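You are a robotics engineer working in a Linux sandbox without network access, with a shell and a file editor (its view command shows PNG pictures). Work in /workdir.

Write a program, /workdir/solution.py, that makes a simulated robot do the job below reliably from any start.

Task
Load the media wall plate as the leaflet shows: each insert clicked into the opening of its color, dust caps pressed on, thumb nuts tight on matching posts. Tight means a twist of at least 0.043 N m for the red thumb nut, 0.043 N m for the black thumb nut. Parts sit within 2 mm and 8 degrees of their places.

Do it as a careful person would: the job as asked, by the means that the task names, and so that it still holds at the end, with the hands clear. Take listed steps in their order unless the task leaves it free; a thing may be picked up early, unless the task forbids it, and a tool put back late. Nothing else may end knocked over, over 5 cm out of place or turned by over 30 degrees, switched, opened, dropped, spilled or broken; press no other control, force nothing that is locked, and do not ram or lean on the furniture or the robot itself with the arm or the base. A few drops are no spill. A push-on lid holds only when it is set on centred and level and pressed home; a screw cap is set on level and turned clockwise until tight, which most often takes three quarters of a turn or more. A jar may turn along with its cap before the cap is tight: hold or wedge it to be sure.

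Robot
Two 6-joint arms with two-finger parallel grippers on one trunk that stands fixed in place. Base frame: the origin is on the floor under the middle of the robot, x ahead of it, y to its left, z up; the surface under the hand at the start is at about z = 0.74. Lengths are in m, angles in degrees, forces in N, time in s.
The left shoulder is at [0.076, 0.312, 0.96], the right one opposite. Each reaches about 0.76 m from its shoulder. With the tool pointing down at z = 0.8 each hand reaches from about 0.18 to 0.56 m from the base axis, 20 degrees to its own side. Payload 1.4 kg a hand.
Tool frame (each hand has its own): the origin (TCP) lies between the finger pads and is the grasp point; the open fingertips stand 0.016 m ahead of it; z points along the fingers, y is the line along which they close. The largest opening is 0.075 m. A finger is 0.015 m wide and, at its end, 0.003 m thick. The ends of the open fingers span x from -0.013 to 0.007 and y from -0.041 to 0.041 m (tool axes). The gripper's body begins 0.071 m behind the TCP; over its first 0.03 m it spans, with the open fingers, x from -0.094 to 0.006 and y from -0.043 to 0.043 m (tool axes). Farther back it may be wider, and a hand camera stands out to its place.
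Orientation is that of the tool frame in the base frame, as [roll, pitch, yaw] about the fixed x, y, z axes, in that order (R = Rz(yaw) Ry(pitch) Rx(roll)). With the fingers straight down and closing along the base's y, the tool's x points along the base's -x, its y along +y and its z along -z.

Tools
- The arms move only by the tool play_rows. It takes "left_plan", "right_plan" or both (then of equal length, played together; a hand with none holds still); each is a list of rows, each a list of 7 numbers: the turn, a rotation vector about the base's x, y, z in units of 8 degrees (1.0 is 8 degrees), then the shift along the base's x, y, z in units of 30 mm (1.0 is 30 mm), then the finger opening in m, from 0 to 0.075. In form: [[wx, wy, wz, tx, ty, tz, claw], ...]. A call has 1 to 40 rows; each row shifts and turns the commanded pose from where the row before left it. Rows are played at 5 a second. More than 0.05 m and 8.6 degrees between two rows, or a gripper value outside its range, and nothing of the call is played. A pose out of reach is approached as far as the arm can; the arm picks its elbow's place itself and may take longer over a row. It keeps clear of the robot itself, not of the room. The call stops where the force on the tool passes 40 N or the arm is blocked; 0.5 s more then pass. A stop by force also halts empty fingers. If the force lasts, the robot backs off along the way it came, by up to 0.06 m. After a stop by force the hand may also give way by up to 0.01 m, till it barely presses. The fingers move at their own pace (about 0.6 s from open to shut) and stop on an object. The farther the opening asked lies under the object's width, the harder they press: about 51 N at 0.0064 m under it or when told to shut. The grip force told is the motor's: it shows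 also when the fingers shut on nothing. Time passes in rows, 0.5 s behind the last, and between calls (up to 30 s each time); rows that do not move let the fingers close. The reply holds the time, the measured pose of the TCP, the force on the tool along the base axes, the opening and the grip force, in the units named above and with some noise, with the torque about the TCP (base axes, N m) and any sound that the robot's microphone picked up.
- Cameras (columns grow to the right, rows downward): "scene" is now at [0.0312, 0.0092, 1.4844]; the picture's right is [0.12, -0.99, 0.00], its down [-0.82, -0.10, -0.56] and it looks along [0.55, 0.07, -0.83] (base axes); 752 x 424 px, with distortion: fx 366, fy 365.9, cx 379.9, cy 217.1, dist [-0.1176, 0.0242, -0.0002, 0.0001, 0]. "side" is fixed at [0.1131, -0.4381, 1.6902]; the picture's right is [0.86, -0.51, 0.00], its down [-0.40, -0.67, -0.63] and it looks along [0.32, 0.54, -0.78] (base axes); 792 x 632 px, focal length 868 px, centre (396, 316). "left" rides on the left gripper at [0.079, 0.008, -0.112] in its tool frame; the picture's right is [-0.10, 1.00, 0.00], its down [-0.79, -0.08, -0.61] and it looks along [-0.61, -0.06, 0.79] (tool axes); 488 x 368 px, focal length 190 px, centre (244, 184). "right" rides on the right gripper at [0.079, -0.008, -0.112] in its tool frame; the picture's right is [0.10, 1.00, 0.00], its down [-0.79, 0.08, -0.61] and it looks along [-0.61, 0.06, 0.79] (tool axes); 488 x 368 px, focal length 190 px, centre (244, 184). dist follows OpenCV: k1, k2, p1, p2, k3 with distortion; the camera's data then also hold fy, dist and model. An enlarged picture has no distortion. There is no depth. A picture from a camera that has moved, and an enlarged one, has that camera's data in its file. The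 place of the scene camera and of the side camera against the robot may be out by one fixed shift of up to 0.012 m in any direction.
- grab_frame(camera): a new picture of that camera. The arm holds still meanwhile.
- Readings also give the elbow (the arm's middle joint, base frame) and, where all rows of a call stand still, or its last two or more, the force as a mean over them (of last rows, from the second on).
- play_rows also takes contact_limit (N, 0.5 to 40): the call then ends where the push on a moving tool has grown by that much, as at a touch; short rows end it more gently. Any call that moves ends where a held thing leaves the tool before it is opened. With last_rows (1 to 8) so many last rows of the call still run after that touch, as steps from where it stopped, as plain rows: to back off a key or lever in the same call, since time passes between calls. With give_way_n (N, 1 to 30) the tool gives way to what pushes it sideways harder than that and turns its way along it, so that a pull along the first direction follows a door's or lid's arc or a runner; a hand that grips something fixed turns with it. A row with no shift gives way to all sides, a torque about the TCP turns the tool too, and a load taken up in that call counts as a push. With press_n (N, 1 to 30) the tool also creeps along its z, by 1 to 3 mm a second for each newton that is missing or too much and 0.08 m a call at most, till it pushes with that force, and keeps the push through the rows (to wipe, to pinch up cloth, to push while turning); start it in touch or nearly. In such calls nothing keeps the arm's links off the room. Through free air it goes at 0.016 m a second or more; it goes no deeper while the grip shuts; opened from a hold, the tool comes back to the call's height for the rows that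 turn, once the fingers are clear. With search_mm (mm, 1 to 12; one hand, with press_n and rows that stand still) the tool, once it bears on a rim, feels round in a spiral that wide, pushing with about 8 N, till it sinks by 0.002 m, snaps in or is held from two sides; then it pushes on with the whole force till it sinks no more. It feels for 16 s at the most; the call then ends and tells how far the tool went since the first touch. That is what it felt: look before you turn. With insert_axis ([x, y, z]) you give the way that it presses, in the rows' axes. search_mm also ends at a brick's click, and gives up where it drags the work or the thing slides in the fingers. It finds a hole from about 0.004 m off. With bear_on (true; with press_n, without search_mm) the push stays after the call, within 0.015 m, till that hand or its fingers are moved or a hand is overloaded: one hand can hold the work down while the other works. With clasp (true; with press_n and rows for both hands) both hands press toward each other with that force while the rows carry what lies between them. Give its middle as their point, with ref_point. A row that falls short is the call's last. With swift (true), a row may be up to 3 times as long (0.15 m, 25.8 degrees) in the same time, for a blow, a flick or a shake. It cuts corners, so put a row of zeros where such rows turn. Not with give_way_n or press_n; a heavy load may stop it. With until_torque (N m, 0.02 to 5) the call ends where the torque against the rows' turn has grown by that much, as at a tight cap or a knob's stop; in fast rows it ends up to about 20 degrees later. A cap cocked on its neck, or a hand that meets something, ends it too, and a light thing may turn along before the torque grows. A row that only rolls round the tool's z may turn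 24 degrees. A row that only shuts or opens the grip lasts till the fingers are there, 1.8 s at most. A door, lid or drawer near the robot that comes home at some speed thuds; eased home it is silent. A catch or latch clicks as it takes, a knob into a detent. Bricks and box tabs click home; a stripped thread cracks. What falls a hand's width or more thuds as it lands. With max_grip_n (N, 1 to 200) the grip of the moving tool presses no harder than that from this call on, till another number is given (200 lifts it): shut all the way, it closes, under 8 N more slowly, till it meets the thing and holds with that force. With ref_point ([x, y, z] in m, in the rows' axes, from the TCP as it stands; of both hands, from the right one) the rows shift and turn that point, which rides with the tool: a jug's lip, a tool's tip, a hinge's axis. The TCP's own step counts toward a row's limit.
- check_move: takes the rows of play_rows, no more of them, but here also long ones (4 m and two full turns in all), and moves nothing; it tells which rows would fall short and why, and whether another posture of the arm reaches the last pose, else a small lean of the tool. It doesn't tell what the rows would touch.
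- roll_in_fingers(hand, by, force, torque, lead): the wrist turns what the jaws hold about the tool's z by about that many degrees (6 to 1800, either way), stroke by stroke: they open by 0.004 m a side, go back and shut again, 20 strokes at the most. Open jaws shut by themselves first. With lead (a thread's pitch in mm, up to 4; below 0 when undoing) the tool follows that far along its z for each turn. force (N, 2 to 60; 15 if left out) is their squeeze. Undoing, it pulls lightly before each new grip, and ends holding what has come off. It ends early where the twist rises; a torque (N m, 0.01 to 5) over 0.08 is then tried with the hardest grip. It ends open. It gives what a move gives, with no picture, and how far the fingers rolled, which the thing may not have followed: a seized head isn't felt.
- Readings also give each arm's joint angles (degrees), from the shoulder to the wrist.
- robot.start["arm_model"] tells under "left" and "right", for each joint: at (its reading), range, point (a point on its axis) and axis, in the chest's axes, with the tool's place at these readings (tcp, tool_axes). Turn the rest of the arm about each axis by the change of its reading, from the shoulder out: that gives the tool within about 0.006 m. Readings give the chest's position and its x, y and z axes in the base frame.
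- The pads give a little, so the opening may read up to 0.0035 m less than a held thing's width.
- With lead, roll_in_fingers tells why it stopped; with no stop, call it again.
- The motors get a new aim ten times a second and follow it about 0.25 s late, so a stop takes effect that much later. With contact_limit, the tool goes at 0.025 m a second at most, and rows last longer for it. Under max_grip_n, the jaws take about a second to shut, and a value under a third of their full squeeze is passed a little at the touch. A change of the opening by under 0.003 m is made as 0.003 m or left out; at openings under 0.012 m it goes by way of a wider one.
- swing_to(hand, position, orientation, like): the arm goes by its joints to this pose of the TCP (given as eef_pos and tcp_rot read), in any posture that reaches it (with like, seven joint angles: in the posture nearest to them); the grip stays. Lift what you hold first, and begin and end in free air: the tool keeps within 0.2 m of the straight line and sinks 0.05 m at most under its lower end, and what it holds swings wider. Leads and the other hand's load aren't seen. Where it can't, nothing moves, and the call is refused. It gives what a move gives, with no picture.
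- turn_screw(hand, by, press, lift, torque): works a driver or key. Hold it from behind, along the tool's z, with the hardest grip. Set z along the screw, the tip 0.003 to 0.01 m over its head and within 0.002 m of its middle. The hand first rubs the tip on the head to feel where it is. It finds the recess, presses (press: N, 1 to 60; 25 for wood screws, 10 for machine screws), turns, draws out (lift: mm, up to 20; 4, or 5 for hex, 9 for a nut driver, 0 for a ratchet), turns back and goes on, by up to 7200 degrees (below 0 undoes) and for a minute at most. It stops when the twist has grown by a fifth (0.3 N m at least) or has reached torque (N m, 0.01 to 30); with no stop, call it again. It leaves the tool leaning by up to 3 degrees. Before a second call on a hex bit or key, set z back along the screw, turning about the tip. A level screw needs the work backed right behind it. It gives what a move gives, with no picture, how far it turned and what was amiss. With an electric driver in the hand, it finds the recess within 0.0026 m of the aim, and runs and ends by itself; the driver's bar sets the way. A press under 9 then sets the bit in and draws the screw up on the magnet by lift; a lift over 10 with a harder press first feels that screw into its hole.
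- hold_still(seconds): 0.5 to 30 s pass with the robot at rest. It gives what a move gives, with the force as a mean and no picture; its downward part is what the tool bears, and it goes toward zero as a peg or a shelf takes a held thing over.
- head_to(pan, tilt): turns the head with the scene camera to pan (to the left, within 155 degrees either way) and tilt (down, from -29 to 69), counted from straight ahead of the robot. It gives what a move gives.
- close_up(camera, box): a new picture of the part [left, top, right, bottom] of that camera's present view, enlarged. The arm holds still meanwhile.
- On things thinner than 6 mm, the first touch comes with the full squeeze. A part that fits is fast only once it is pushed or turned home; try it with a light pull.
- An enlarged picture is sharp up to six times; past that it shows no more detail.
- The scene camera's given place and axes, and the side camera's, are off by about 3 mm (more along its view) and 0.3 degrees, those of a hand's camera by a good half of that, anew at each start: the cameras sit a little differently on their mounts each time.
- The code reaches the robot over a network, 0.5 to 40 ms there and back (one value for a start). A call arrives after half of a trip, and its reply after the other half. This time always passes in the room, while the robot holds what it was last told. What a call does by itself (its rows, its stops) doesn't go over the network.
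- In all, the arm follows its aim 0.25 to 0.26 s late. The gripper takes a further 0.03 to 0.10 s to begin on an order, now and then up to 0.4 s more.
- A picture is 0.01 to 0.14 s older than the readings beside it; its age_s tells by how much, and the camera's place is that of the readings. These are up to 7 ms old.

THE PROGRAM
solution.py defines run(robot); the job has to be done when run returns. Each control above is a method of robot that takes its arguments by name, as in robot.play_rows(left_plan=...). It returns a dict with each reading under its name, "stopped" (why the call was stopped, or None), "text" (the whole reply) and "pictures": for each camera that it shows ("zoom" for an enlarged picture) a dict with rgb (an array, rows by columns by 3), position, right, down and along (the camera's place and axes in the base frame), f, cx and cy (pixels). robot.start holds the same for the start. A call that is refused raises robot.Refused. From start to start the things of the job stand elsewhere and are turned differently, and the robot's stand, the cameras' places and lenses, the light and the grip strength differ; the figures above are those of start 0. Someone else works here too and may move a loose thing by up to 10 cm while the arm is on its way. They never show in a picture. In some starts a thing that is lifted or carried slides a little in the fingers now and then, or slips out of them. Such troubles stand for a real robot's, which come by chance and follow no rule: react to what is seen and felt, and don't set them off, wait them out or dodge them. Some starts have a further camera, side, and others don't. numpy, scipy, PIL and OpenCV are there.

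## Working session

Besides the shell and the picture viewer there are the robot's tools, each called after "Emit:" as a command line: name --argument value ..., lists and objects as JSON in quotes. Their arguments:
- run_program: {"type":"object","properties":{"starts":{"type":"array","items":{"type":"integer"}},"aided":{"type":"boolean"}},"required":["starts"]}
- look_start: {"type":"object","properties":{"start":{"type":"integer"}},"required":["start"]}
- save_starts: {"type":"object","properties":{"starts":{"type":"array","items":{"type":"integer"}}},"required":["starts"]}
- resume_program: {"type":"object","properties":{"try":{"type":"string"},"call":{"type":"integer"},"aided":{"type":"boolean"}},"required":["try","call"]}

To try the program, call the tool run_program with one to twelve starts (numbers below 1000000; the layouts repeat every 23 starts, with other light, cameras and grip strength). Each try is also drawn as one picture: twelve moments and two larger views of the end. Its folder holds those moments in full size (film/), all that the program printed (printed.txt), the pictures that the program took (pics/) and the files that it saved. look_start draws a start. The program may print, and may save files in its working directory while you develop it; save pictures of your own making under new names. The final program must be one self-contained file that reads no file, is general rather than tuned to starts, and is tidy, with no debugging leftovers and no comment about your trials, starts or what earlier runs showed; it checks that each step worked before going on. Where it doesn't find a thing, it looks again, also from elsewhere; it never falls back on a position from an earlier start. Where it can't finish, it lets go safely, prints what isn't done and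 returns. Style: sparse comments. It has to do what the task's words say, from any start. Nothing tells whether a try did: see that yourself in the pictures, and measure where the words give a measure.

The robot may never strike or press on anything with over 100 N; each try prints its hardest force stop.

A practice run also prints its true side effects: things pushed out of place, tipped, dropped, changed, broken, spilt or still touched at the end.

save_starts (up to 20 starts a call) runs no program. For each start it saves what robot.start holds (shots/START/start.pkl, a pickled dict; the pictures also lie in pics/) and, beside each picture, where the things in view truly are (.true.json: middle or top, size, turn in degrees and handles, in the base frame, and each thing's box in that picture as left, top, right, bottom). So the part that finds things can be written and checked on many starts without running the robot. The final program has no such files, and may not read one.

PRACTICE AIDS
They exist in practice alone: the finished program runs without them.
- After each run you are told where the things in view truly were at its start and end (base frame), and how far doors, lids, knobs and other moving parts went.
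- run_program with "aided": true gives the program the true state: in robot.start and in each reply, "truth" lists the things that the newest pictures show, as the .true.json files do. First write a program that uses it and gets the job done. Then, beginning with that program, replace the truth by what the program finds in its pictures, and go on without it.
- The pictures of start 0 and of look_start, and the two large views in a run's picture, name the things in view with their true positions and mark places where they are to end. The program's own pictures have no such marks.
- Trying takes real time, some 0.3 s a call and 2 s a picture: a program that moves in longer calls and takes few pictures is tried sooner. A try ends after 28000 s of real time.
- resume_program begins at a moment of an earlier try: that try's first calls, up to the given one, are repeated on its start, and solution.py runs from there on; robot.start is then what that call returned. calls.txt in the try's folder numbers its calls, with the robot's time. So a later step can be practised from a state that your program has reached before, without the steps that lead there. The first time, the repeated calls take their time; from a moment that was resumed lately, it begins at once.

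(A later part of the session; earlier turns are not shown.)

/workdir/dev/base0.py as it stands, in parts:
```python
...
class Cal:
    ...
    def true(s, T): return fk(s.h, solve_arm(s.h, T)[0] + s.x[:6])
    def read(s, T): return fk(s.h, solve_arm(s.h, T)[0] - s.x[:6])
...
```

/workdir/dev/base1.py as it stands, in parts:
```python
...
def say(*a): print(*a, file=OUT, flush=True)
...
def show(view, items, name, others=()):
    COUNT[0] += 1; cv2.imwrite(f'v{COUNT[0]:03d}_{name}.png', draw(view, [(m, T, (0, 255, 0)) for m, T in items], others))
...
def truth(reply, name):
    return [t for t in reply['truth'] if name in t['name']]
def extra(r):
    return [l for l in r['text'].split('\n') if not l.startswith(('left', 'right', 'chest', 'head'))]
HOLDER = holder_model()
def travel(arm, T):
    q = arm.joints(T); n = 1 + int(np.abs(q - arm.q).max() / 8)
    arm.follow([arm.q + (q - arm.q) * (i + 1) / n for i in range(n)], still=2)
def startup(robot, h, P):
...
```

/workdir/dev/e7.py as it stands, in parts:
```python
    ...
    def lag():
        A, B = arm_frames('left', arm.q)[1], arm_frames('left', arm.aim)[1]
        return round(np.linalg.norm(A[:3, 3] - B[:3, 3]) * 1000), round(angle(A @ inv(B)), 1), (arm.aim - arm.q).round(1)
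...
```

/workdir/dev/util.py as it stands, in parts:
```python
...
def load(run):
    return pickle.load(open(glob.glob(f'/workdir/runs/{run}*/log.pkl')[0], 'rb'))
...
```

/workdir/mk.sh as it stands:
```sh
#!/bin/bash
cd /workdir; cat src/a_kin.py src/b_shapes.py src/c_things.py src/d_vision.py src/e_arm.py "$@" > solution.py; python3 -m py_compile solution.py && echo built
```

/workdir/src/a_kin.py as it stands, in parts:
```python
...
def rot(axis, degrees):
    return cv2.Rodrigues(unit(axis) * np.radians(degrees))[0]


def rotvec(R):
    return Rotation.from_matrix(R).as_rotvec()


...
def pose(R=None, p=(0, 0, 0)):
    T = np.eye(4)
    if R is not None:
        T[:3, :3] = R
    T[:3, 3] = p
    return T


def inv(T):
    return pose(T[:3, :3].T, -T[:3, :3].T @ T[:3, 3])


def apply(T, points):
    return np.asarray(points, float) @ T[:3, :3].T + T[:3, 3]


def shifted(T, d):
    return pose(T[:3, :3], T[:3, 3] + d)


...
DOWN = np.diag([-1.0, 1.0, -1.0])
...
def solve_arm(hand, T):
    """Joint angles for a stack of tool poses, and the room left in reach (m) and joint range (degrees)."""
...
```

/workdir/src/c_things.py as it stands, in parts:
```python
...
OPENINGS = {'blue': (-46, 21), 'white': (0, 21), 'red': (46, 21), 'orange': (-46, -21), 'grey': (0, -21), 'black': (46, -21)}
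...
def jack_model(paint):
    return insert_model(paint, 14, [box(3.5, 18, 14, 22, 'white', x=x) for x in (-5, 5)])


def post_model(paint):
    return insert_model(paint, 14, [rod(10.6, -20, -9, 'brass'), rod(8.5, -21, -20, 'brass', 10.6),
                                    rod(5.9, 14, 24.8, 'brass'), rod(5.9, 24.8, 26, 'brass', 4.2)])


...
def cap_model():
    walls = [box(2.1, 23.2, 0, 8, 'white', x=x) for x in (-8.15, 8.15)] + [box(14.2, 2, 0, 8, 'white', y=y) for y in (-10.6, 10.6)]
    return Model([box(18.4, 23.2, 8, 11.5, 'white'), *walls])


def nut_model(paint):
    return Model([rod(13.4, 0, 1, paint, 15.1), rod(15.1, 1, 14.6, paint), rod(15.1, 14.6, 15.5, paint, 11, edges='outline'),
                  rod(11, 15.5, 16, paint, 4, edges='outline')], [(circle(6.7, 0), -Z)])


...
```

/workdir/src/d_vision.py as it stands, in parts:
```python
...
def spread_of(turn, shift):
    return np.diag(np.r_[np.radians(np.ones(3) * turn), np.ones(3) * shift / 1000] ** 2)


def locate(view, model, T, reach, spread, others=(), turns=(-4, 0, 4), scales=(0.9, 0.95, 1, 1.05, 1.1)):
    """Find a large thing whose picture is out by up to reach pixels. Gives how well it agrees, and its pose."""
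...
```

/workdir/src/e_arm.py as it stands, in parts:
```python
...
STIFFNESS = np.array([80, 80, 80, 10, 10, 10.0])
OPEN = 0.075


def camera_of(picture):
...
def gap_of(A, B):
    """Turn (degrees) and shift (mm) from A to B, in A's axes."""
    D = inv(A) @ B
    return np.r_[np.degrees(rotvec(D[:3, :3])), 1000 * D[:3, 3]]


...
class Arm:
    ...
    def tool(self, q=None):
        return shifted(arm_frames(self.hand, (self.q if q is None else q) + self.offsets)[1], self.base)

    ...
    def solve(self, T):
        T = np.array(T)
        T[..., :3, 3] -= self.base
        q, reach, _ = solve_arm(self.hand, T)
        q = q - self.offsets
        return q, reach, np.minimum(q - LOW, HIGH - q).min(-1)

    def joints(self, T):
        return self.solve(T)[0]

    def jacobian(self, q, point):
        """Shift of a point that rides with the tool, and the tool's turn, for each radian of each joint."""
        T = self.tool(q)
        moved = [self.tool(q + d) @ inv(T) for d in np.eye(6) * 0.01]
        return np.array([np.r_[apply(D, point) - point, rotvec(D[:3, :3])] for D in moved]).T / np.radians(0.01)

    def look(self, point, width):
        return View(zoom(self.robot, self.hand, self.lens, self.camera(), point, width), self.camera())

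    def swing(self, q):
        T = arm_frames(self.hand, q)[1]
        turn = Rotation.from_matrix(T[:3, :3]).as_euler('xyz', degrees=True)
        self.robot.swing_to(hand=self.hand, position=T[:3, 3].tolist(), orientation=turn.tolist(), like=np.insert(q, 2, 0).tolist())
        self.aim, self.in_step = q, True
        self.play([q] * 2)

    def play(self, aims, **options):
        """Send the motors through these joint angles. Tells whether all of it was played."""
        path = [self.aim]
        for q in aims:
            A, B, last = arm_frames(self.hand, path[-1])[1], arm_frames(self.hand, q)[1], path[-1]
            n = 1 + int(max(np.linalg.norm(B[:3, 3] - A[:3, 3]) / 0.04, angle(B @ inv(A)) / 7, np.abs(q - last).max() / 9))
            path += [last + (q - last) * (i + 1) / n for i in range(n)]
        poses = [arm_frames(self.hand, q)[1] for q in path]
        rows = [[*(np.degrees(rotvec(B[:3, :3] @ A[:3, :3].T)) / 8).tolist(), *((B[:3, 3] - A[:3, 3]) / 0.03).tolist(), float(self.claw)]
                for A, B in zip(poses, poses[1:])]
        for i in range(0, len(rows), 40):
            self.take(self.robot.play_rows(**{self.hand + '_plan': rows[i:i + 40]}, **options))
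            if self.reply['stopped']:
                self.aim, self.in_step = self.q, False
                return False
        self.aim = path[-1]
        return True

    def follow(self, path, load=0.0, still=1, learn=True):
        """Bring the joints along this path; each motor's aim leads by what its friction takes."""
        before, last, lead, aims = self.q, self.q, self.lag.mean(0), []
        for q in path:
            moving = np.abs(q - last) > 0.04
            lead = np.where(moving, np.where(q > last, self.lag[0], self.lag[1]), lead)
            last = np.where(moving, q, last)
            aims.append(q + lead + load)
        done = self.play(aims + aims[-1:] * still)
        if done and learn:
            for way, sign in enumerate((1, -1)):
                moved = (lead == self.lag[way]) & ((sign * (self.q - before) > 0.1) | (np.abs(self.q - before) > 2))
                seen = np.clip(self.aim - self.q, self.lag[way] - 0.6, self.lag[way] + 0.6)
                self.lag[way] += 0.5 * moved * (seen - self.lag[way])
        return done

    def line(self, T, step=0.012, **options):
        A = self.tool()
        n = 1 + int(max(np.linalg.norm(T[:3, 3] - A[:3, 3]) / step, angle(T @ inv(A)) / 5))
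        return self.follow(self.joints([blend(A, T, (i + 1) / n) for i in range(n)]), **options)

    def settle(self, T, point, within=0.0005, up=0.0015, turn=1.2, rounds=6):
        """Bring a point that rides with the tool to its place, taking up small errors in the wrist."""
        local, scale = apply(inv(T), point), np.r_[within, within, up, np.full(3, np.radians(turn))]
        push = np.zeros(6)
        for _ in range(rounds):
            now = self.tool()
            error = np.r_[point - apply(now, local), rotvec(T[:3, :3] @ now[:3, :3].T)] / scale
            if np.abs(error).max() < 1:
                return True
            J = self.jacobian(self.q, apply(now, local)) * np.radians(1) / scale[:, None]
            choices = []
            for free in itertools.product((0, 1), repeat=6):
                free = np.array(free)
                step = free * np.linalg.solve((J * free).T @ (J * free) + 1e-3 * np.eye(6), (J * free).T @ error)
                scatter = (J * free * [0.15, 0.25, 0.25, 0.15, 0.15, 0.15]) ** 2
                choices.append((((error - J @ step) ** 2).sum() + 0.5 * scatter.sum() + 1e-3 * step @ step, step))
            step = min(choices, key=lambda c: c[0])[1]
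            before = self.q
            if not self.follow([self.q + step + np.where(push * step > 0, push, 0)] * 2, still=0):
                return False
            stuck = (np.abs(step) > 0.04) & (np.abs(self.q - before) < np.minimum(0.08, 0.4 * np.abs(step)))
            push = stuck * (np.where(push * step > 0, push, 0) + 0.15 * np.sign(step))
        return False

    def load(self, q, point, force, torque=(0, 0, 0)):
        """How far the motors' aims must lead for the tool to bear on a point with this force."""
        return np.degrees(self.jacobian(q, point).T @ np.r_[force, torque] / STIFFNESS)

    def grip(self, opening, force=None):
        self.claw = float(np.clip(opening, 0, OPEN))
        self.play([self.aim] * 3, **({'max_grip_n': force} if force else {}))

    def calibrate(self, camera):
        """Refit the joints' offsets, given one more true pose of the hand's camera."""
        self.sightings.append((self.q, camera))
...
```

Emit:
run_program --starts '[1]' --aided true

```text
start 1: the program ran to its end; ended at 134 s after 95 calls; force stops 0; side effects: none; picture: runs/011_start1/film.png
truly, at the start (base frame, m): wall plate holder middle [0.551, 0.005, 0.76], turned -94.0 degrees; grey video coupler middle [0.572, 0.3, 0.783], turned -90.0 degrees; orange data jack middle [0.572, 0.25, 0.782], turned -90.0 degrees; blue data jack middle [0.572, 0.2, 0.782], turned -90.0 degrees; black speaker post middle [0.572, -0.16, 0.778], turned -90.0 degrees; white coax coupler middle [0.469, -0.2, 0.748], turned 82.0 degrees; red speaker post middle [0.439, -0.173, 0.748], turned -95.0 degrees; dust cap middle [0.604, 0.165, 0.752], turned -148.0 degrees; dust cap middle [0.49, 0.215, 0.758], turned 37.0 degrees; red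 thumb nut middle [0.526, -0.2, 0.76], turned -124.0 degrees; black thumb nut middle [0.51, -0.24, 0.76], turned -90.0 degrees; jack parts board middle [0.54, 0.25, 0.758], turned -90.0 degrees
truly, at the end (base frame, m): wall plate holder middle [0.578, 0.003, 0.76], turned -97.0 degrees; grey video coupler middle [0.572, 0.3, 0.783], turned -90.0 degrees; orange data jack middle [0.572, 0.25, 0.782], turned -90.0 degrees; blue data jack middle [0.572, 0.2, 0.782], turned -90.0 degrees; black speaker post middle [0.572, -0.16, 0.778], turned -90.0 degrees; white coax coupler middle [0.469, -0.2, 0.748], turned 82.0 degrees; red speaker post middle [0.439, -0.173, 0.748], turned -95.0 degrees; dust cap middle [0.604, 0.165, 0.752], turned -148.0 degrees; dust cap middle [0.49, 0.215, 0.758], turned 37.0 degrees; red thumb nut middle [0.526, -0.2, 0.76], turned -124.0 degrees; black thumb nut middle [0.51, -0.24, 0.76], turned -90.0 degrees; wall plate leaflet middle [0.79, 0.039, 0.873], turned -94.0 degrees; jack parts board middle [0.54, 0.25, 0.758], turned -90.0 degrees; post parts board middle [0.54, -0.21, 0.758], turned -90.0 degrees
```

```bash
cd /workdir && cat runs/011_start1/out.txt | sed 's/np.float64//; s/array//' | cut -c1-200
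```

```text
fingers left 0.72 [-3.78  1.47  1.03]
cal [-0.45 -0.41  0.18 -1.54 -1.48  2.33] [-6.75  4.16 -2.14] lag [ 0.35  1.51  1.07  1.04  1.04  0.88 -0.4  -1.4  -1.   -1.26 -0.93 -0.76]
== 35 1 hold [ 0.06 -0.19  0.26 -1.78 -0.73 -1.67] [0.6 0.8 1.4]
6 True (63, (8.8), ([-0.2,  4.3,  1.9,  2.4, -1.3, -0.6])) [-1.4  0.8 11.9] [-1.51 -0.96 -0.22] ['t: 20.0']
9 True (84, (12.3), ([-0.2,  5.4,  2.7,  4. , -1.6, -0.5])) [-1.8  0.8 15.4] [-2.1  -0.67 -0.75] ['t: 21.8']
12 True (105, (15.9), ([-0.1,  6.6,  3.3,  5.8, -1.8, -0.5])) [-2.   1.  17.1] [-2.5  -0.18 -1.46] ['t: 23.5']
15 True (125, (19.3), ([-0.2,  7.7,  4. ,  7.4, -2.2, -0.6])) [-2.4  1.2 19.8] [-3.59  0.41 -2.51] ['t: 25.2']
18 True (145, (22.6), ([-0.2,  8.8,  4.8,  8.8, -2.3, -0.5])) [-4.5  2.4 24.3] [-4.88  0.69 -3.65] ['t: 26.9']
21 False (172, (27.4), ([-0.2, 10.1,  5.9, 11.2, -2.8, -0.5])) [-3.9  1.9 25.8] [-0.51 -1.15  0.88] ['t: 29.2', 'stopped in row 6 (left hand): the arm was blocked (hand on s']
[{'name': 'wall plate holder', 'centre': [0.551, 0.005, 0.76], 'size': [0.21, 0.16, 0.04], 'yaw': -94.0, 'tilt': 0, 'foot_top_z': [0.74, 0.78]}]
== 35 0.5 hold [ 0.06 -0.48  0.09 -2.3  -0.94  0.23] [-0.4 -0.3  0.7]
6 True (55, (6.6), ([-0.1,  3.7,  2.3,  0.4,  0.4, -0.7])) [-3.5  1.6  9.5] [ 1.21 -1.44 -0.  ] ['t: 38.1']
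9 True (71, (9.0), ([-0.2,  4.8,  2.8,  1.3,  0.1, -0.6])) [-4.1  2.1 13. ] [ 0.51 -1.55 -0.61] ['t: 39.8']
12 True (88, (11.5), ([-0.1,  5.9,  3.2,  2.2, -0.1, -0.5])) [-5.8  2.7 16.3] [ 0.01 -1.35 -1.02] ['t: 41.5']
15 True (104, (13.9), ([-0.2,  7. ,  3.8,  3. , -0.4, -0.5])) [-5.5  2.9 19. ] [-0.38 -1.16 -1.54] ['t: 43.3']
18 True (121, (16.4), ([-0.1,  8. ,  4.3,  3.9, -0.6, -0.5])) [-5.2  2.4 21.9] [-0.58 -0.66 -2.34] ['t: 45.0']
21 True (137, (18.8), ([-0.1,  9.1,  4.8,  4.9, -0.8, -0.3])) [-6.7  3.2 25.3] [-0.98 -0.47 -3.15] ['t: 46.7']
24 True (145, (20.4), ([-0.2,  9.8,  4.8,  5.9, -1.2, -0.3])) [-6.2  3.  27.1] [ -4.94   1.16 -10.58] ['t: 48.5']
27 False (174, (24.5), ([-0.2, 11.5,  6.1,  6.8, -1.5, -0.3])) [-6.2  3.3 28.7] [ 0.8  -2.24  0.32] ['t: 49.4', 'stopped in row 3 (left hand): the arm was blocked (hand on s']
[{'name': 'wall plate holder', 'centre': [0.551, 0.005, 0.76], 'size': [0.21, 0.16, 0.04], 'yaw': -94.0, 'tilt': 0, 'foot_top_z': [0.74, 0.78]}]
== 58 1 hold [-0.18 -0.57 -0.48 -3.07  0.35  1.8 ] [-0.2 -0.7  1.2]
6 True (79, (12.1), ([ 0.4,  3.7,  2.4,  6.2, -0. ,  0.6])) [0.  0.4 7.4] [ 2.72 -1.28 -0.12] ['t: 59.7']
9 False (112, (18.2), ([ 0.5,  4.6,  3.3, 10.4, -0.5,  0.6])) [ 0.1  0.4 10.3] [ 5.48 -2.02  1.68] ['t: 62.0', 'stopped in row 6 (left hand): the arm was blocked (hand on s']
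[{'name': 'wall plate holder', 'centre': [0.551, 0.005, 0.76], 'size': [0.21, 0.16, 0.04], 'yaw': -94.0, 'tilt': 0, 'foot_top_z': [0.74, 0.78]}]
== 58 0.5 hold [-0.2  -0.1  -0.12 -1.37  0.88 -0.97] [ 0.5 -0.9  2.1]
6 True (56, (8.1), ([ 0.3,  3.3,  1.1,  3.8, -1.2,  0.8])) [-0.6 -0.   5.4] [ 2.24 -1.93  0.41] ['t: 70.7']
9 True (75, (11.5), ([ 0.1,  4. ,  1.5,  6.1, -1.6,  0.8])) [-0.5  0.3  7.4] [ 2.41 -4.12 -0.32] ['t: 72.4']
12 False (97, (15.8), ([ 0.2,  4.5,  1.9,  9.4, -2.2,  0.9])) [-0.4  0.3  9.6] [ 5.84 -5.74  1.33] ['t: 74.6', 'stopped in row 6 (left hand): the arm was blocked (hand on s']
[{'name': 'wall plate holder', 'centre': [0.551, 0.005, 0.76], 'size': [0.21, 0.16, 0.04], 'yaw': -94.0, 'tilt': 0, 'foot_top_z': [0.74, 0.78]}]
== 35 1 short [ 0.1  -0.27  0.01 -0.38 -1.59 -1.08] [-0.9 -0.2  4.4]
15 True (125, (19.3), ([-0.6,  7.7,  3.9,  7.5, -2.1, -0.6])) [-3.4  1.  20.3] [-4.09 -0.1  -2.69] ['t: 84.1']
  back True [-7.4  3.1 10.4]
22 False (178, (28.8), ([-0.7, 10.7,  5.7, 12.1, -2.8, -0.7])) [-1.3  1.7  5. ] [-1.62 -1.96  1.01] ['t: 87.3', 'stopped in row 5 (left hand): the arm was blocked (hand on s']
[{'name': 'wall plate holder', 'centre': [0.551, 0.005, 0.76], 'size': [0.21, 0.16, 0.04], 'yaw': -94.0, 'tilt': 0, 'foot_top_z': [0.74, 0.78]}]
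== 58 1 short [-0.25 -0.79 -0.23 -1.79 -0.67 -0.4 ] [0.4 0.5 1.7]
15 False (169, (29.2), ([ 0.2,  6.9,  4.2, 18.2, -1.6,  0.4])) [0.4 0.3 1.9] [ 3.95 -3.13  1.42] ['t: 97.7', 'stopped in row 4 (left hand): the arm was blocked (hand on s']
[{'name': 'wall plate holder', 'centre': [0.551, 0.005, 0.76], 'size': [0.21, 0.16, 0.04], 'yaw': -94.0, 'tilt': 0, 'foot_top_z': [0.74, 0.78]}]
== 35 1 long [ 0.06 -0.38  0.09 -0.14 -1.92 -1.49] [-1.   0.3  2.6]
15 True (131, (20.0), ([ 0.2,  8. ,  4.2,  7.9, -0.7,  0.6])) [-5.9  2.5  7.7] [-0.9  -1.67  0.88] ['t: 108.8']
22 True (180, (28.9), ([ 0.1, 10.9,  5.5, 12.5, -1.6,  0.7])) [-3.9  1.8  8.4] [-1.11 -1.67  1.07] ['t: 111.8']
30 False (231, (38.6), ([ 0.1, 14.1,  7.4, 17.2, -2.3,  0.8])) [0.  0.3 1.5] [-1.8  -1.28  0.15] ['t: 114.2', 'stopped in row 10 (left hand): the arm was blocked (hand on ']
[{'name': 'wall plate holder', 'centre': [0.551, 0.005, 0.76], 'size': [0.21, 0.16, 0.04], 'yaw': -94.0, 'tilt': 0, 'foot_top_z': [0.74, 0.78]}]
shove 3 True [-7.7   1.68  1.57] [469.38  30.12 773.77]
shove 6 True [-9.65  0.94  0.93] [470.29  30.53 773.99]
shove 10 True [-14.49   1.63   2.82] [471.9   30.85 774.71]
shove 15 True [-13.87   2.29   0.38] [490.62  38.8  781.19]
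shove 20 True [-0.61  0.17 -0.15] [594.36  35.85 865.45]
```

```bash
cd /workdir && grep -o "the arm was blocked[^']*" runs/011_start1/calls.txt | head -2; tail -5 runs/011_start1/calls.txt | cut -c1-200
cat > /tmp/r.py <<'E'
exec(open('/workdir/dev/util.py').read())
def grasp_pose(p, yaw, tilt): return pose(rot(Z, yaw) @ DOWN @ rot(Y, -tilt), p)
import re,subprocess
for s in range(20):
    t=[t for t in __import__('json').load(open(f'shots/{s}/pics/000_scene.true.json'))['things'] if 'holder' in t['name']][0] if 0 else None
    d=__import__('json').load(open(f'shots/{s}/pics/000_scene.true.json'))
    d=d if isinstance(d,list) else [v for v in d.values() if isinstance(v,list)][0]
    t=[t for t in d if 'holder' in t['name']][0]
    P=pose(rot(Z,t['yaw']),(*t['centre'][:2],0.78)); out=f"{s} {t['centre'][:2]} {t['yaw']}"
    p=apply(P,(0.046,0.021,0.028))
    for h in ('right','left'):
        out+='  '+h[0]
        for tilt in (25,35,45,55):
            yaws=np.arange(-120,121,2); T=np.array([grasp_pose(p,y,tilt)@pose(None,(0,0,-0.008)) for y in yaws])
            q,a,m=solve_arm(h,T); ok=(a>0.006)&(m>5)
            out+=f" {tilt}:"+(f"{yaws[ok].min():4d}..{yaws[ok].max():3d}" if ok.any() else '   -     ')
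    print(out)
E
python3 /tmp/r.py
```

```text
91 127.6 s play_rows
92 129.2 s play_rows
93 130.7 s play_rows
94 131.4 s play_rows
95 133.7 s play_rows
0 [0.55, 0.063] -81.0  r 25:   -      35:  -4.. 66 45: -20.. 84 55: -28.. 90  l 25:   -      35: -78.. 22 45: -88.. 32 55: -92.. 36
1 [0.551, 0.005] -94.0  r 25: -14.. 66 35: -34.. 86 45: -40.. 94 55: -42.. 96  l 25:   -      35: -66.. -2 45: -84.. 16 55: -92.. 24
2 [0.549, 0.037] -96.0  r 25:   8.. 52 35: -24.. 84 45: -32.. 92 55: -36.. 96  l 25:   -      35: -78.. 16 45: -90.. 26 55: -94.. 32
3 [0.552, 0.008] -90.0  r 25:  -4.. 60 35: -30.. 84 45: -38.. 92 55: -40.. 94  l 25:   -      35: -64.. -2 45: -84.. 16 55: -90.. 24
4 [0.564, -0.073] -93.0  r 25: -40.. 78 35: -50.. 88 45: -54.. 92 55: -54.. 92  l 25:   -      35:   -      45: -46..-32 55: -76.. -2
5 [0.544, -0.019] -85.0  r 25: -26.. 74 35: -40.. 90 45: -44.. 94 55: -46.. 96  l 25:   -      35: -52..-18 45: -80.. 10 55: -90.. 18
6 [0.545, 0.041] -90.0  r 25:  20.. 40 35: -22.. 82 45: -30.. 92 55: -36.. 96  l 25:   -      35: -80.. 18 45: -90.. 28 55: -96.. 32
7 [0.549, 0.126] -98.0  r 25:   -      35:  28.. 46 45:  -6.. 80 55: -16.. 90  l 25: -84.. 36 35: -94.. 46 45: -96.. 50 55: -98.. 50
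8 [0.561, 0.074] -78.0  r 25:   -      35:  18.. 46 45: -12.. 76 55: -22.. 86  l 25:   -      35: -72.. 20 45: -84.. 32 55: -90.. 36
9 [0.548, 0.135] -82.0  r 25:   -      35:   -      45:   6.. 70 55: -10.. 84  l 25: -78.. 34 35: -90.. 46 45: -94.. 50 55: -94.. 50
10 [0.552, 0.028] -94.0  r 25:   8.. 50 35: -24.. 82 45: -34.. 92 55: -38.. 96  l 25:   -      35: -74..  8 45: -88.. 22 55: -94.. 30
11 [0.563, -0.065] -93.0  r 25: -38.. 76 35: -48.. 88 45: -52.. 92 55: -54.. 92  l 25:   -      35:   -      45: -56..-22 55: -78..  2
12 [0.561, 0.028] -88.0  r 25:   -      35: -18.. 74 45: -30.. 86 55: -34.. 92  l 25:   -      35: -64..  2 45: -82.. 20 55: -90.. 26
13 [0.552, 0.033] -100.0  r 25:   2.. 56 35: -26.. 84 45: -34.. 92 55: -38.. 96  l 25:   -      35: -78.. 14 45: -90.. 26 55: -94.. 30
14 [0.544, -0.08] -86.0  r 25: -52.. 92 35: -58.. 96 45: -58.. 96 55: -58.. 96  l 25:   -      35:   -      45: -60..-20 55: -80..  0
15 [0.54, 0.02] -90.0  r 25: -10.. 68 35: -30.. 88 45: -38.. 94 55: -40.. 98  l 25:   -      35: -76.. 10 45: -90.. 24 55: -96.. 30
16 [0.591, -0.002] -87.0  r 25:   -      35: -10.. 60 45: -28.. 76 55: -34.. 84  l 25:   -      35:   -      45: -60.. -4 55: -76.. 12
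17 [0.541, -0.036] -86.0  r 25: -36.. 84 35: -46.. 94 45: -50.. 96 55: -50.. 98  l 25:   -      35:   -      45: -78..  4 55: -88.. 14
18 [0.578, 0.013] -93.0  r 25:   -      35: -16.. 70 45: -30.. 82 55: -36.. 88  l 25:   -      35:   -      45: -74.. 10 55: -84.. 20
19 [0.552, 0.077] -97.0  r 25:   -      35:  -6.. 72 45: -20.. 86 55: -28.. 94  l 25: -62..  6 35: -86.. 30 45: -92.. 36 55: -96.. 40
```

```bash
cd /workdir && python3 - <<'E'
s=open('src/e_arm.py').read()
s=s.replace("""        path = [self.aim]
        for q in aims:""","""        path, pace = [self.aim], 3 if options.get('swift') else 1
        for q in aims:""")
s=s.replace("np.abs(q - last).max() / 9))","np.abs(q - last).max() / 9) / pace)")
a=s.index("    def settle("); b=s.index("    def load(")
s=s[:a]+'''    def settle(self, T, point, within=0.0005, up=0.0015, turn=1.2, rounds=6):
        """Bring a point that rides with the tool to its place, taking up small errors in the wrist.

        An error in height is counted along the arc on which the shoulder would lower the point."""
        local, push = apply(inv(T), point), np.zeros(6)
        arc = self.jacobian(self.q, point)[:3, 1]
        weigh = np.diag(1 / np.r_[within, within, up, np.full(3, np.radians(turn))])
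        weigh[:2, 2] = -arc[:2] / arc[2] / within
        for turn_number in range(rounds + 1):
            now = self.tool()
            error = weigh @ np.r_[point - apply(now, local), rotvec(T[:3, :3] @ now[:3, :3].T)]
            if np.abs(error).max() < 1 or turn_number == rounds:
                return np.abs(error).max() < 1
            J = weigh @ self.jacobian(self.q, apply(now, local)) * np.radians(1)
            choices = []
            for free in itertools.product((0, 1), repeat=6):
                free = np.array(free)
                step = np.linalg.solve((J * free).T @ (J * free) + 1e-3 * np.eye(6), (J * free).T @ error)
                scatter = (J * free * [0.15, 0.25, 0.25, 0.15, 0.15, 0.15]) ** 2
                choices.append((((error - J @ step) ** 2).sum() + 0.5 * scatter.sum() + 1e-3 * step @ step, step))
            step = min(choices, key=lambda c: c[0])[1]
            before, aim = self.q, self.aim
            if not self.follow([self.q + step + np.where(push * step > 0, push, 0)] * 2, still=0, learn=False):
                return False
            STEPS.append((self.hand, before, aim, step, push, self.lag.copy(), self.aim, self.q))
            stuck = (np.abs(step) > 0.04) & (np.abs(self.q - before) < np.minimum(0.08, 0.4 * np.abs(step)))
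            push = stuck * (np.where(push * step > 0, push, 0) + 0.15 * np.sign(step))

    def sink(self, depth, point, rows=3):
        """Lower a point by the shoulder alone, so that the other joints stay where they were set."""
        step = np.degrees(-depth / self.jacobian(self.q, point)[2, 1]) * np.eye(6)[1]
        return self.follow([self.q + step * (i + 1) / rows for i in range(rows)], learn=False)

'''+s[b:]
s=s.replace("OPEN = 0.075\n","OPEN = 0.075\nSTEPS = []\n")
s=s.replace("""                moved = (lead == self.lag[way]) & ((sign * (self.q - before) > 0.1) | (np.abs(self.q - before) > 2))""","""                moved = (lead == self.lag[way]) & (np.abs(self.q - before) > 0.6)""")
open('src/e_arm.py','w').write(s)
E
cat > dev/base2.py <<'E'
def fit_near(arm, M, S, width, reach, spread, name, others=()):
    v = arm.look(apply(S, M.middle), width); sc, S2 = locate(v, M, S, reach, spread, others, turns=(0,), scales=(0.97, 1, 1.03) if reach > 40 else (1,)); show(v, [(M, S2)], name, others)
    say(name, round(sc, 2), gap_of(S, S2)); return S2
def level(S, round_=None):
    return pose(rot(Z, np.degrees(np.arctan2(S[1, 0], S[0, 0]))) if round_ is None else round_[:3, :3], S[:3, 3])
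def pick(arm, M, S, G, opening, force, round_=False):
    arm.claw = opening; back = -(S @ G)[:3, 2] * [1, 1, 0]
    travel(arm, shifted(S @ G, back * 0.03 + [0, 0, 0.09])); arm.line(shifted(S @ G, back * 0.015 + [0, 0, 0.03]))
    S = level(fit_near(arm, M, S, 0.09, 60, spread_of(2, 3), 'pre'), S if round_ else None)
    arm.line(shifted(S @ G, [0, 0, 0.004]), step=0.008); arm.settle(S @ G, S[:3, 3] + [0, 0, 0.01], 0.0008, 0.001, 1.5, 3); say('at', gap_of(S @ G, arm.tool()), arm.force)
    arm.grip(0, force); say('grip', arm.gap, arm.reply[arm.hand + '_grip_force'])
    H = inv(arm.tool()) @ S
    arm.line(shifted(arm.tool(), [0, 0, 0.025]), step=0.005); arm.line(shifted(arm.tool(), [0, 0, 0.04]))
    S2 = fit_near(arm, M, arm.tool() @ H, 0.06, 30, spread_of((3, 3, 0.1) if round_ else 3, 2), 'held')
    return inv(arm.tool()) @ S2
def align(arm, M, H, P, seat, nose, extra_things=()):
    """seat: pose in plate frame where the part's lowest point is about to enter"""
    travel(arm, shifted(P @ seat @ inv(H), [0, 0, 0.05])); arm.line(shifted(P @ seat @ inv(H), [0, 0, 0.008]), step=0.008)
    for k in range(5):
        others = [(M, arm.tool() @ H)] + [(m, P @ T) for m, T in extra_things]
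        v = arm.look((P @ seat)[:3, 3] - [0, 0, 0.01], 0.17); sc, P2 = locate(v, HOLDER, P, 24, spread_of(1, 3), others, turns=(0,), scales=(1,))
        P = P2; goal = P @ seat; point = apply(goal, nose); arc = arm.jacobian(arm.q, point)[:3, 1]; arc = arc / arc[2]
        e = apply(arm.tool() @ H, nose) - point; miss = (e - arc * e[2]) * 1000
        say('align', round(sc, 2), miss, round(e[2] * 1000, 1), gap_of(goal, arm.tool() @ H)[:3], arm.reply['t'])
        if np.abs(miss).max() < 0.6 and 0.001 < e[2] < 0.008: break
        up = arc * 0.004
        arm.settle(shifted(goal, up) @ inv(H), point + up, 0.0004, 0.003, 1.5, 4)
    show(v, [(HOLDER, P)] + others, 'hover')
    return P, e[2]
def press(arm, point, forces, goal, H):
    base, q0 = arm.aim, arm.q
    low = base + arm.load(q0, point, (0, 0, -4))
    arm.play([low] * 2); say('low', gap_of(goal, arm.tool() @ H), arm.force)
    for F in forces:
        top = base + arm.load(q0, point, (0, 0, -F))
        done = arm.play([(low + top) / 2, top, top, low, low], swift=True); say('pulse', F, done, gap_of(goal, arm.tool() @ H), arm.force, extra(arm.reply))
        if not done or 'heard' in arm.reply['text']: break
    arm.play([arm.q] * 2)
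def insert(arm, name, M, hgt, lowest, P, tilt):
    t = truth(arm.robot.start, name)[0]; S = pose(rot(Z, t['yaw']), np.array(t['centre']) + [0, 0, lowest - hgt / 2])
    G = grasp_pose((0, 0, 0.0118), 90, tilt) @ pose(None, (0, 0, -0.008))
    H = pick(arm, M, S, G, 0.034, 200)
    seat = pose(None, (*np.array(OPENINGS[name]) / 1000, 0))
    P, h = align(arm, M, H, P, shifted(seat, [0, 0, lowest]), (0, 0, -lowest)); goal = P @ seat
    if lowest > 0.01:
        arm.line(shifted(goal, [0, 0, 0.013]) @ inv(H), step=0.004, learn=False); say('rod in', gap_of(goal, arm.tool() @ H), arm.force)
        point = goal[:3, 3]; arc = arm.jacobian(arm.q, point)[:3, 1]; up = arc / arc[2] * 0.003
        arm.settle(shifted(goal, up + [0, 0, 0.009]) @ inv(H), point + up, 0.0005, 0.002, 1.5, 4); say('set', gap_of(goal, arm.tool() @ H), arm.force); h = gap_of(goal, arm.tool() @ H)[5] / 1000 - 0.009
    arm.sink(h + 0.006, goal[:3, 3]); say('sunk', gap_of(goal, arm.tool() @ H), arm.force)
    press(arm, goal[:3, 3] + [0, 0, 0.008], (9, 12, 15, 18, 21, 25, 30), goal, H)
    arm.grip(0.03); arm.line(shifted(arm.tool(), [0, 0, 0.06]), learn=False)
    if not arm.in_step: arm.swing(arm.q)
    say(truth(arm.robot.grab_frame(camera='scene'), name)); return seat
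E
cat > dev/e8.py <<'E'
def run(robot):
    try: job(robot)
    finally: pickle.dump(STEPS, open('steps.pkl', 'wb'))
def job(robot):
    t = truth(robot.start, 'holder')[0]; P = pose(rot(Z, t['yaw']), (*t['centre'][:2], 0.78))
    if truth(robot.start, 'black speaker')[0]['tilt'] < 5:
        arm = startup(robot, 'right', P); post = post_model('black')
        seat = insert(arm, 'black', post, 0.047, 0.021, P, 38)
        M = nut_model('black'); t = truth(robot.start, 'black thumb')[0]; S = pose(None, np.array(t['centre']) - [0, 0, 0.008])
        G = grasp_pose((0, 0, 0.0125), 0, 38) @ pose(None, (0, 0, -0.008))
        H = pick(arm, M, S, G, 0.034, 10, True)
        top = seat @ pose(rot(Z, 90 + 65), (0, 0, 0.026))
        P2, h = align(arm, M, H, P, top, (0, 0, 0), [(post, seat)]); goal = P2 @ top; axis = goal[:3, 3]
        arm.sink(h + 0.004, axis); say('sunk', gap_of(goal, arm.tool() @ H), arm.force, extra(arm.reply))
        v = arm.look(axis, 0.06); show(v, [], 'nut_on')
        for k in range(9):
            T0 = arm.tool() @ inv(H @ inv(H)); z = (T0 @ H)[2, 3]
            start = shifted(goal, [0, 0, z - axis[2]])
            path = [arm.joints(start @ pose(rot(Z, -a), (0, 0, 0)) @ inv(H)) for a in np.arange(5, 86, 5)]
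            arm.follow([q + arm.load(q, axis, (0, 0, -3)) for q in path], learn=False)
            say('turned', k, gap_of(goal @ pose(rot(Z, -85)), arm.tool() @ H), arm.force, arm.torque, arm.gap, extra(arm.reply))
            v = arm.look(axis, 0.06); show(v, [], 'turned')
            arm.play([arm.q]); arm.grip(0.026)
            say(truth(robot.grab_frame(camera='scene'), 'black thumb'))
            arm.follow(path[::-2], learn=False); arm.settle(start @ inv(H), start[:3, 3], 0.001, 0.001, 2, 2); arm.grip(0, 10)
        arm.grip(0.03); arm.line(shifted(arm.tool(), [0, 0, 0.06]))
    else:
        arm = startup(robot, 'left', P); jack = jack_model('blue')
        seat = insert(arm, 'blue', jack, 0.031, 0.009, P, 38)
        insert(arm, 'orange', jack, 0.031, 0.009, P, 38)
        M = cap_model(); t = [t for t in truth(robot.start, 'cap') if t['tilt'] < 3][0]; yaw = (t['yaw'] + 90 + 105) % 180 - 105 - 90
        S = pose(rot(Z, yaw), np.array(t['centre']) - [0, 0, 0.006])
        G = grasp_pose((0, 0, 0.0115), 90, 38) @ pose(None, (0, 0, -0.008))
        H = pick(arm, M, S, G, 0.034, 15)
        top = shifted(seat, [0, 0, 0.022])
        P2, h = align(arm, M, H, P, top, (0, 0, 0), [(jack, seat)]); goal = P2 @ top
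        arm.sink(h + 0.004, goal[:3, 3]); say('sunk', gap_of(goal, arm.tool() @ H), arm.force, extra(arm.reply))
        v = arm.look(goal[:3, 3], 0.06); show(v, [], 'cap_on')
        press(arm, goal[:3, 3] + [0, 0, 0.005], (6, 9, 12, 15, 18), goal, H)
        v = arm.look(goal[:3, 3], 0.06); show(v, [], 'cap_pressed')
        arm.grip(0.03); arm.line(shifted(arm.tool(), [0, 0, 0.06]), learn=False); show(arm.look(goal[:3, 3], 0.08), [], 'left')
        say(truth(robot.grab_frame(camera='scene'), 'cap'))
E
./mk.sh dev/base1.py dev/base2.py dev/e8.py
```

```text
built
```

Emit:
run_program --starts '[1,24,2,5]' --aided true

```text
start 1: the program ran to its end; ended at 226 s after 162 calls; force stops 0; side effects: none; picture: runs/012_start1/film.png
truly, at the start (base frame, m): wall plate holder middle [0.551, 0.005, 0.76], turned -94.0 degrees; grey video coupler middle [0.572, 0.3, 0.783], turned -90.0 degrees; orange data jack middle [0.572, 0.25, 0.782], turned -90.0 degrees; blue data jack middle [0.572, 0.2, 0.782], turned -90.0 degrees; black speaker post middle [0.572, -0.16, 0.778], turned -90.0 degrees; white coax coupler middle [0.469, -0.2, 0.748], turned 82.0 degrees; red speaker post middle [0.439, -0.173, 0.748], turned -95.0 degrees; dust cap middle [0.604, 0.165, 0.752], turned -148.0 degrees; dust cap middle [0.49, 0.215, 0.758], turned 37.0 degrees; red thumb nut middle [0.526, -0.2, 0.76], turned -124.0 degrees; black thumb nut middle [0.51, -0.24, 0.76], turned -90.0 degrees; jack parts board middle [0.54, 0.25, 0.758], turned -90.0 degrees
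truly, at the end (base frame, m): wall plate holder middle [0.551, 0.006, 0.76], turned -94.0 degrees; grey video coupler middle [0.572, 0.3, 0.783], turned -90.0 degrees; orange data jack middle [0.572, 0.25, 0.782], turned -90.0 degrees; blue data jack middle [0.572, 0.2, 0.782], turned -90.0 degrees; black speaker post middle [0.526, -0.039, 0.783], turned -94.0 degrees; white coax coupler middle [0.467, -0.2, 0.748], turned 81.0 degrees; red speaker post middle [0.439, -0.173, 0.748], turned -95.0 degrees; dust cap middle [0.604, 0.165, 0.752], turned -148.0 degrees; dust cap middle [0.49, 0.215, 0.758], turned 37.0 degrees; red thumb nut middle [0.524, -0.201, 0.76], turned -123.0 degrees; black thumb nut middle [0.579, -0.058, 0.788], turned -142.0 degrees; post parts board middle [0.538, -0.211, 0.758], turned -89.0 degrees; wall plate leaflet middle [0.79, 0.039, 0.873], turned -94.0 degrees; jack parts board middle [0.54, 0.25, 0.758], turned -90.0 degrees

start 24: the program ran to its end; ended at 213 s after 143 calls; force stops 0; side effects: none; picture: runs/012_start24/film.png
truly, at the start (base frame, m): wall plate holder middle [0.551, 0.005, 0.76], turned -94.0 degrees; grey video coupler middle [0.572, 0.3, 0.783], turned -90.0 degrees; orange data jack middle [0.572, 0.25, 0.782], turned -90.0 degrees; blue data jack middle [0.572, 0.2, 0.782], turned -90.0 degrees; black speaker post middle [0.572, -0.16, 0.778], turned -90.0 degrees; white coax coupler middle [0.469, -0.2, 0.748], turned 82.0 degrees; red speaker post middle [0.439, -0.173, 0.748], turned -95.0 degrees; dust cap middle [0.604, 0.165, 0.752], turned -148.0 degrees; dust cap middle [0.49, 0.215, 0.758], turned 37.0 degrees; red thumb nut middle [0.526, -0.2, 0.76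], turned -124.0 degrees; black thumb nut middle [0.51, -0.24, 0.76], turned -90.0 degrees; jack parts board middle [0.54, 0.25, 0.758], turned -90.0 degrees
truly, at the end (base frame, m): wall plate holder middle [0.551, 0.005, 0.76], turned -94.0 degrees; grey video coupler middle [0.572, 0.3, 0.783], turned -90.0 degrees; orange data jack middle [0.572, 0.25, 0.782], turned -90.0 degrees; blue data jack middle [0.572, 0.2, 0.782], turned -90.0 degrees; black speaker post middle [0.526, -0.039, 0.783], turned -96.0 degrees; white coax coupler middle [0.469, -0.2, 0.748], turned 82.0 degrees; red speaker post middle [0.439, -0.173, 0.748], turned -95.0 degrees; dust cap middle [0.604, 0.165, 0.752], turned -148.0 degrees; dust cap middle [0.49, 0.215, 0.758], turned 37.0 degrees; red thumb nut middle [0.526, -0.2, 0.76], turned -123.0 degrees; black thumb nut middle [0.568, -0.042, 0.784], turned -83.0 degrees; post parts board middle [0.54, -0.21, 0.758], turned -90.0 degrees; wall plate leaflet middle [0.79, 0.039, 0.873], turned -94.0 degrees; jack parts board middle [0.54, 0.25, 0.758], turned -90.0 degrees

start 2: the program ran to its end; ended at 128 s after 111 calls; force stops 0; side effects: none; picture: runs/012_start2/film.png
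truly, at the start (base frame, m): wall plate holder middle [0.549, 0.037, 0.76], turned -96.0 degrees; grey video coupler middle [0.572, 0.3, 0.783], turned -90.0 degrees; orange data jack middle [0.572, 0.25, 0.782], turned -90.0 degrees; blue data jack middle [0.572, 0.2, 0.782], turned -90.0 degrees; black speaker post middle [0.481, -0.182, 0.76], turned 177.0 degrees; white coax coupler middle [0.617, -0.237, 0.75], turned 4.0 degrees; red speaker post middle [0.491, -0.116, 0.748], turned -155.0 degrees; dust cap middle [0.581, 0.345, 0.749], turned 176.0 degrees; dust cap middle [0.487, 0.275, 0.758], turned -32.0 degrees; red thumb nut middle [0.567, -0.341, 0.747], turned 159.0 degrees; black thumb nut middle [0.519, -0.198, 0.76], turned -110.0 degrees; jack parts board middle [0.54, 0.25, 0.758], turned -90.0 degrees; post parts board middle [0.54, -0.21, 0.758], turned -90.0 degrees
truly, at the end (base frame, m): wall plate holder middle [0.549, 0.037, 0.76], turned -96.0 degrees; grey video coupler middle [0.572, 0.3, 0.783], turned -90.0 degrees; orange data jack middle [0.533, 0.085, 0.787], turned -96.0 degrees; blue data jack middle [0.575, 0.08, 0.787], turned -95.0 degrees; black speaker post middle [0.481, -0.182, 0.76], turned 177.0 degrees; white coax coupler middle [0.617, -0.237, 0.75], turned 4.0 degrees; red speaker post middle [0.491, -0.116, 0.748], turned -155.0 degrees; dust cap middle [0.581, 0.345, 0.749], turned 176.0 degrees; dust cap middle [0.575, 0.08, 0.8], turned -97.0 degrees; red thumb nut middle [0.567, -0.341, 0.747], turned 159.0 degrees; black thumb nut middle [0.519, -0.198, 0.76], turned -110.0 degrees; jack parts board middle [0.54, 0.25, 0.758], turned -90.0 degrees; wall plate leaflet middle [0.789, 0.014, 0.873],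 turned -96.0 degrees; post parts board middle [0.54, -0.21, 0.758], turned -90.0 degrees

start 5: the program ran to its end; ended at 122 s after 99 calls; force stops 0; side effects: none; picture: runs/012_start5/film.png
truly, at the start (base frame, m): wall plate holder middle [0.544, -0.019, 0.76], turned -85.0 degrees; grey video coupler middle [0.58, 0.247, 0.783], turned -102.0 degrees; orange data jack middle [0.569, 0.198, 0.782], turned -102.0 degrees; blue data jack middle [0.559, 0.149, 0.782], turned -102.0 degrees; black speaker post middle [0.526, -0.222, 0.76], turned -75.0 degrees; white coax coupler middle [0.505, -0.164, 0.751], turned 85.0 degrees; red speaker post middle [0.615, -0.275, 0.748], turned 92.0 degrees; dust cap middle [0.604, 0.141, 0.746], turned -144.0 degrees; dust cap middle [0.502, 0.182, 0.758], turned -102.0 degrees; red thumb nut middle [0.482, -0.214, 0.76], turned 8.0 degrees; black thumb nut middle [0.51, -0.29, 0.76], turned -90.0 degrees; jack parts board middle [0.538, 0.205, 0.758], turned -102.0 degrees; post parts board middle [0.54, -0.26, 0.758], turned -90.0 degrees
truly, at the end (base frame, m): wall plate holder middle [0.544, -0.019, 0.76], turned -85.0 degrees; grey video coupler middle [0.579, 0.247, 0.783], turned -102.0 degrees; orange data jack middle [0.519, 0.024, 0.787], turned -84.0 degrees; blue data jack middle [0.561, 0.028, 0.787], turned -83.0 degrees; black speaker post middle [0.526, -0.222, 0.76], turned -75.0 degrees; white coax coupler middle [0.505, -0.164, 0.751], turned 85.0 degrees; red speaker post middle [0.615, -0.275, 0.748], turned 92.0 degrees; dust cap middle [0.604, 0.141, 0.746], turned -144.0 degrees; dust cap middle [0.502, 0.182, 0.758], turned -102.0 degrees; red thumb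 nut middle [0.482, -0.214, 0.76], turned 8.0 degrees; black thumb nut middle [0.51, -0.29, 0.76], turned -90.0 degrees; jack parts board middle [0.537, 0.205, 0.758], turned -102.0 degrees; wall plate leaflet middle [0.803, 0.067, 0.873], turned -90.0 degrees; post parts board middle [0.54, -0.26, 0.758], turned -90.0 degrees
```

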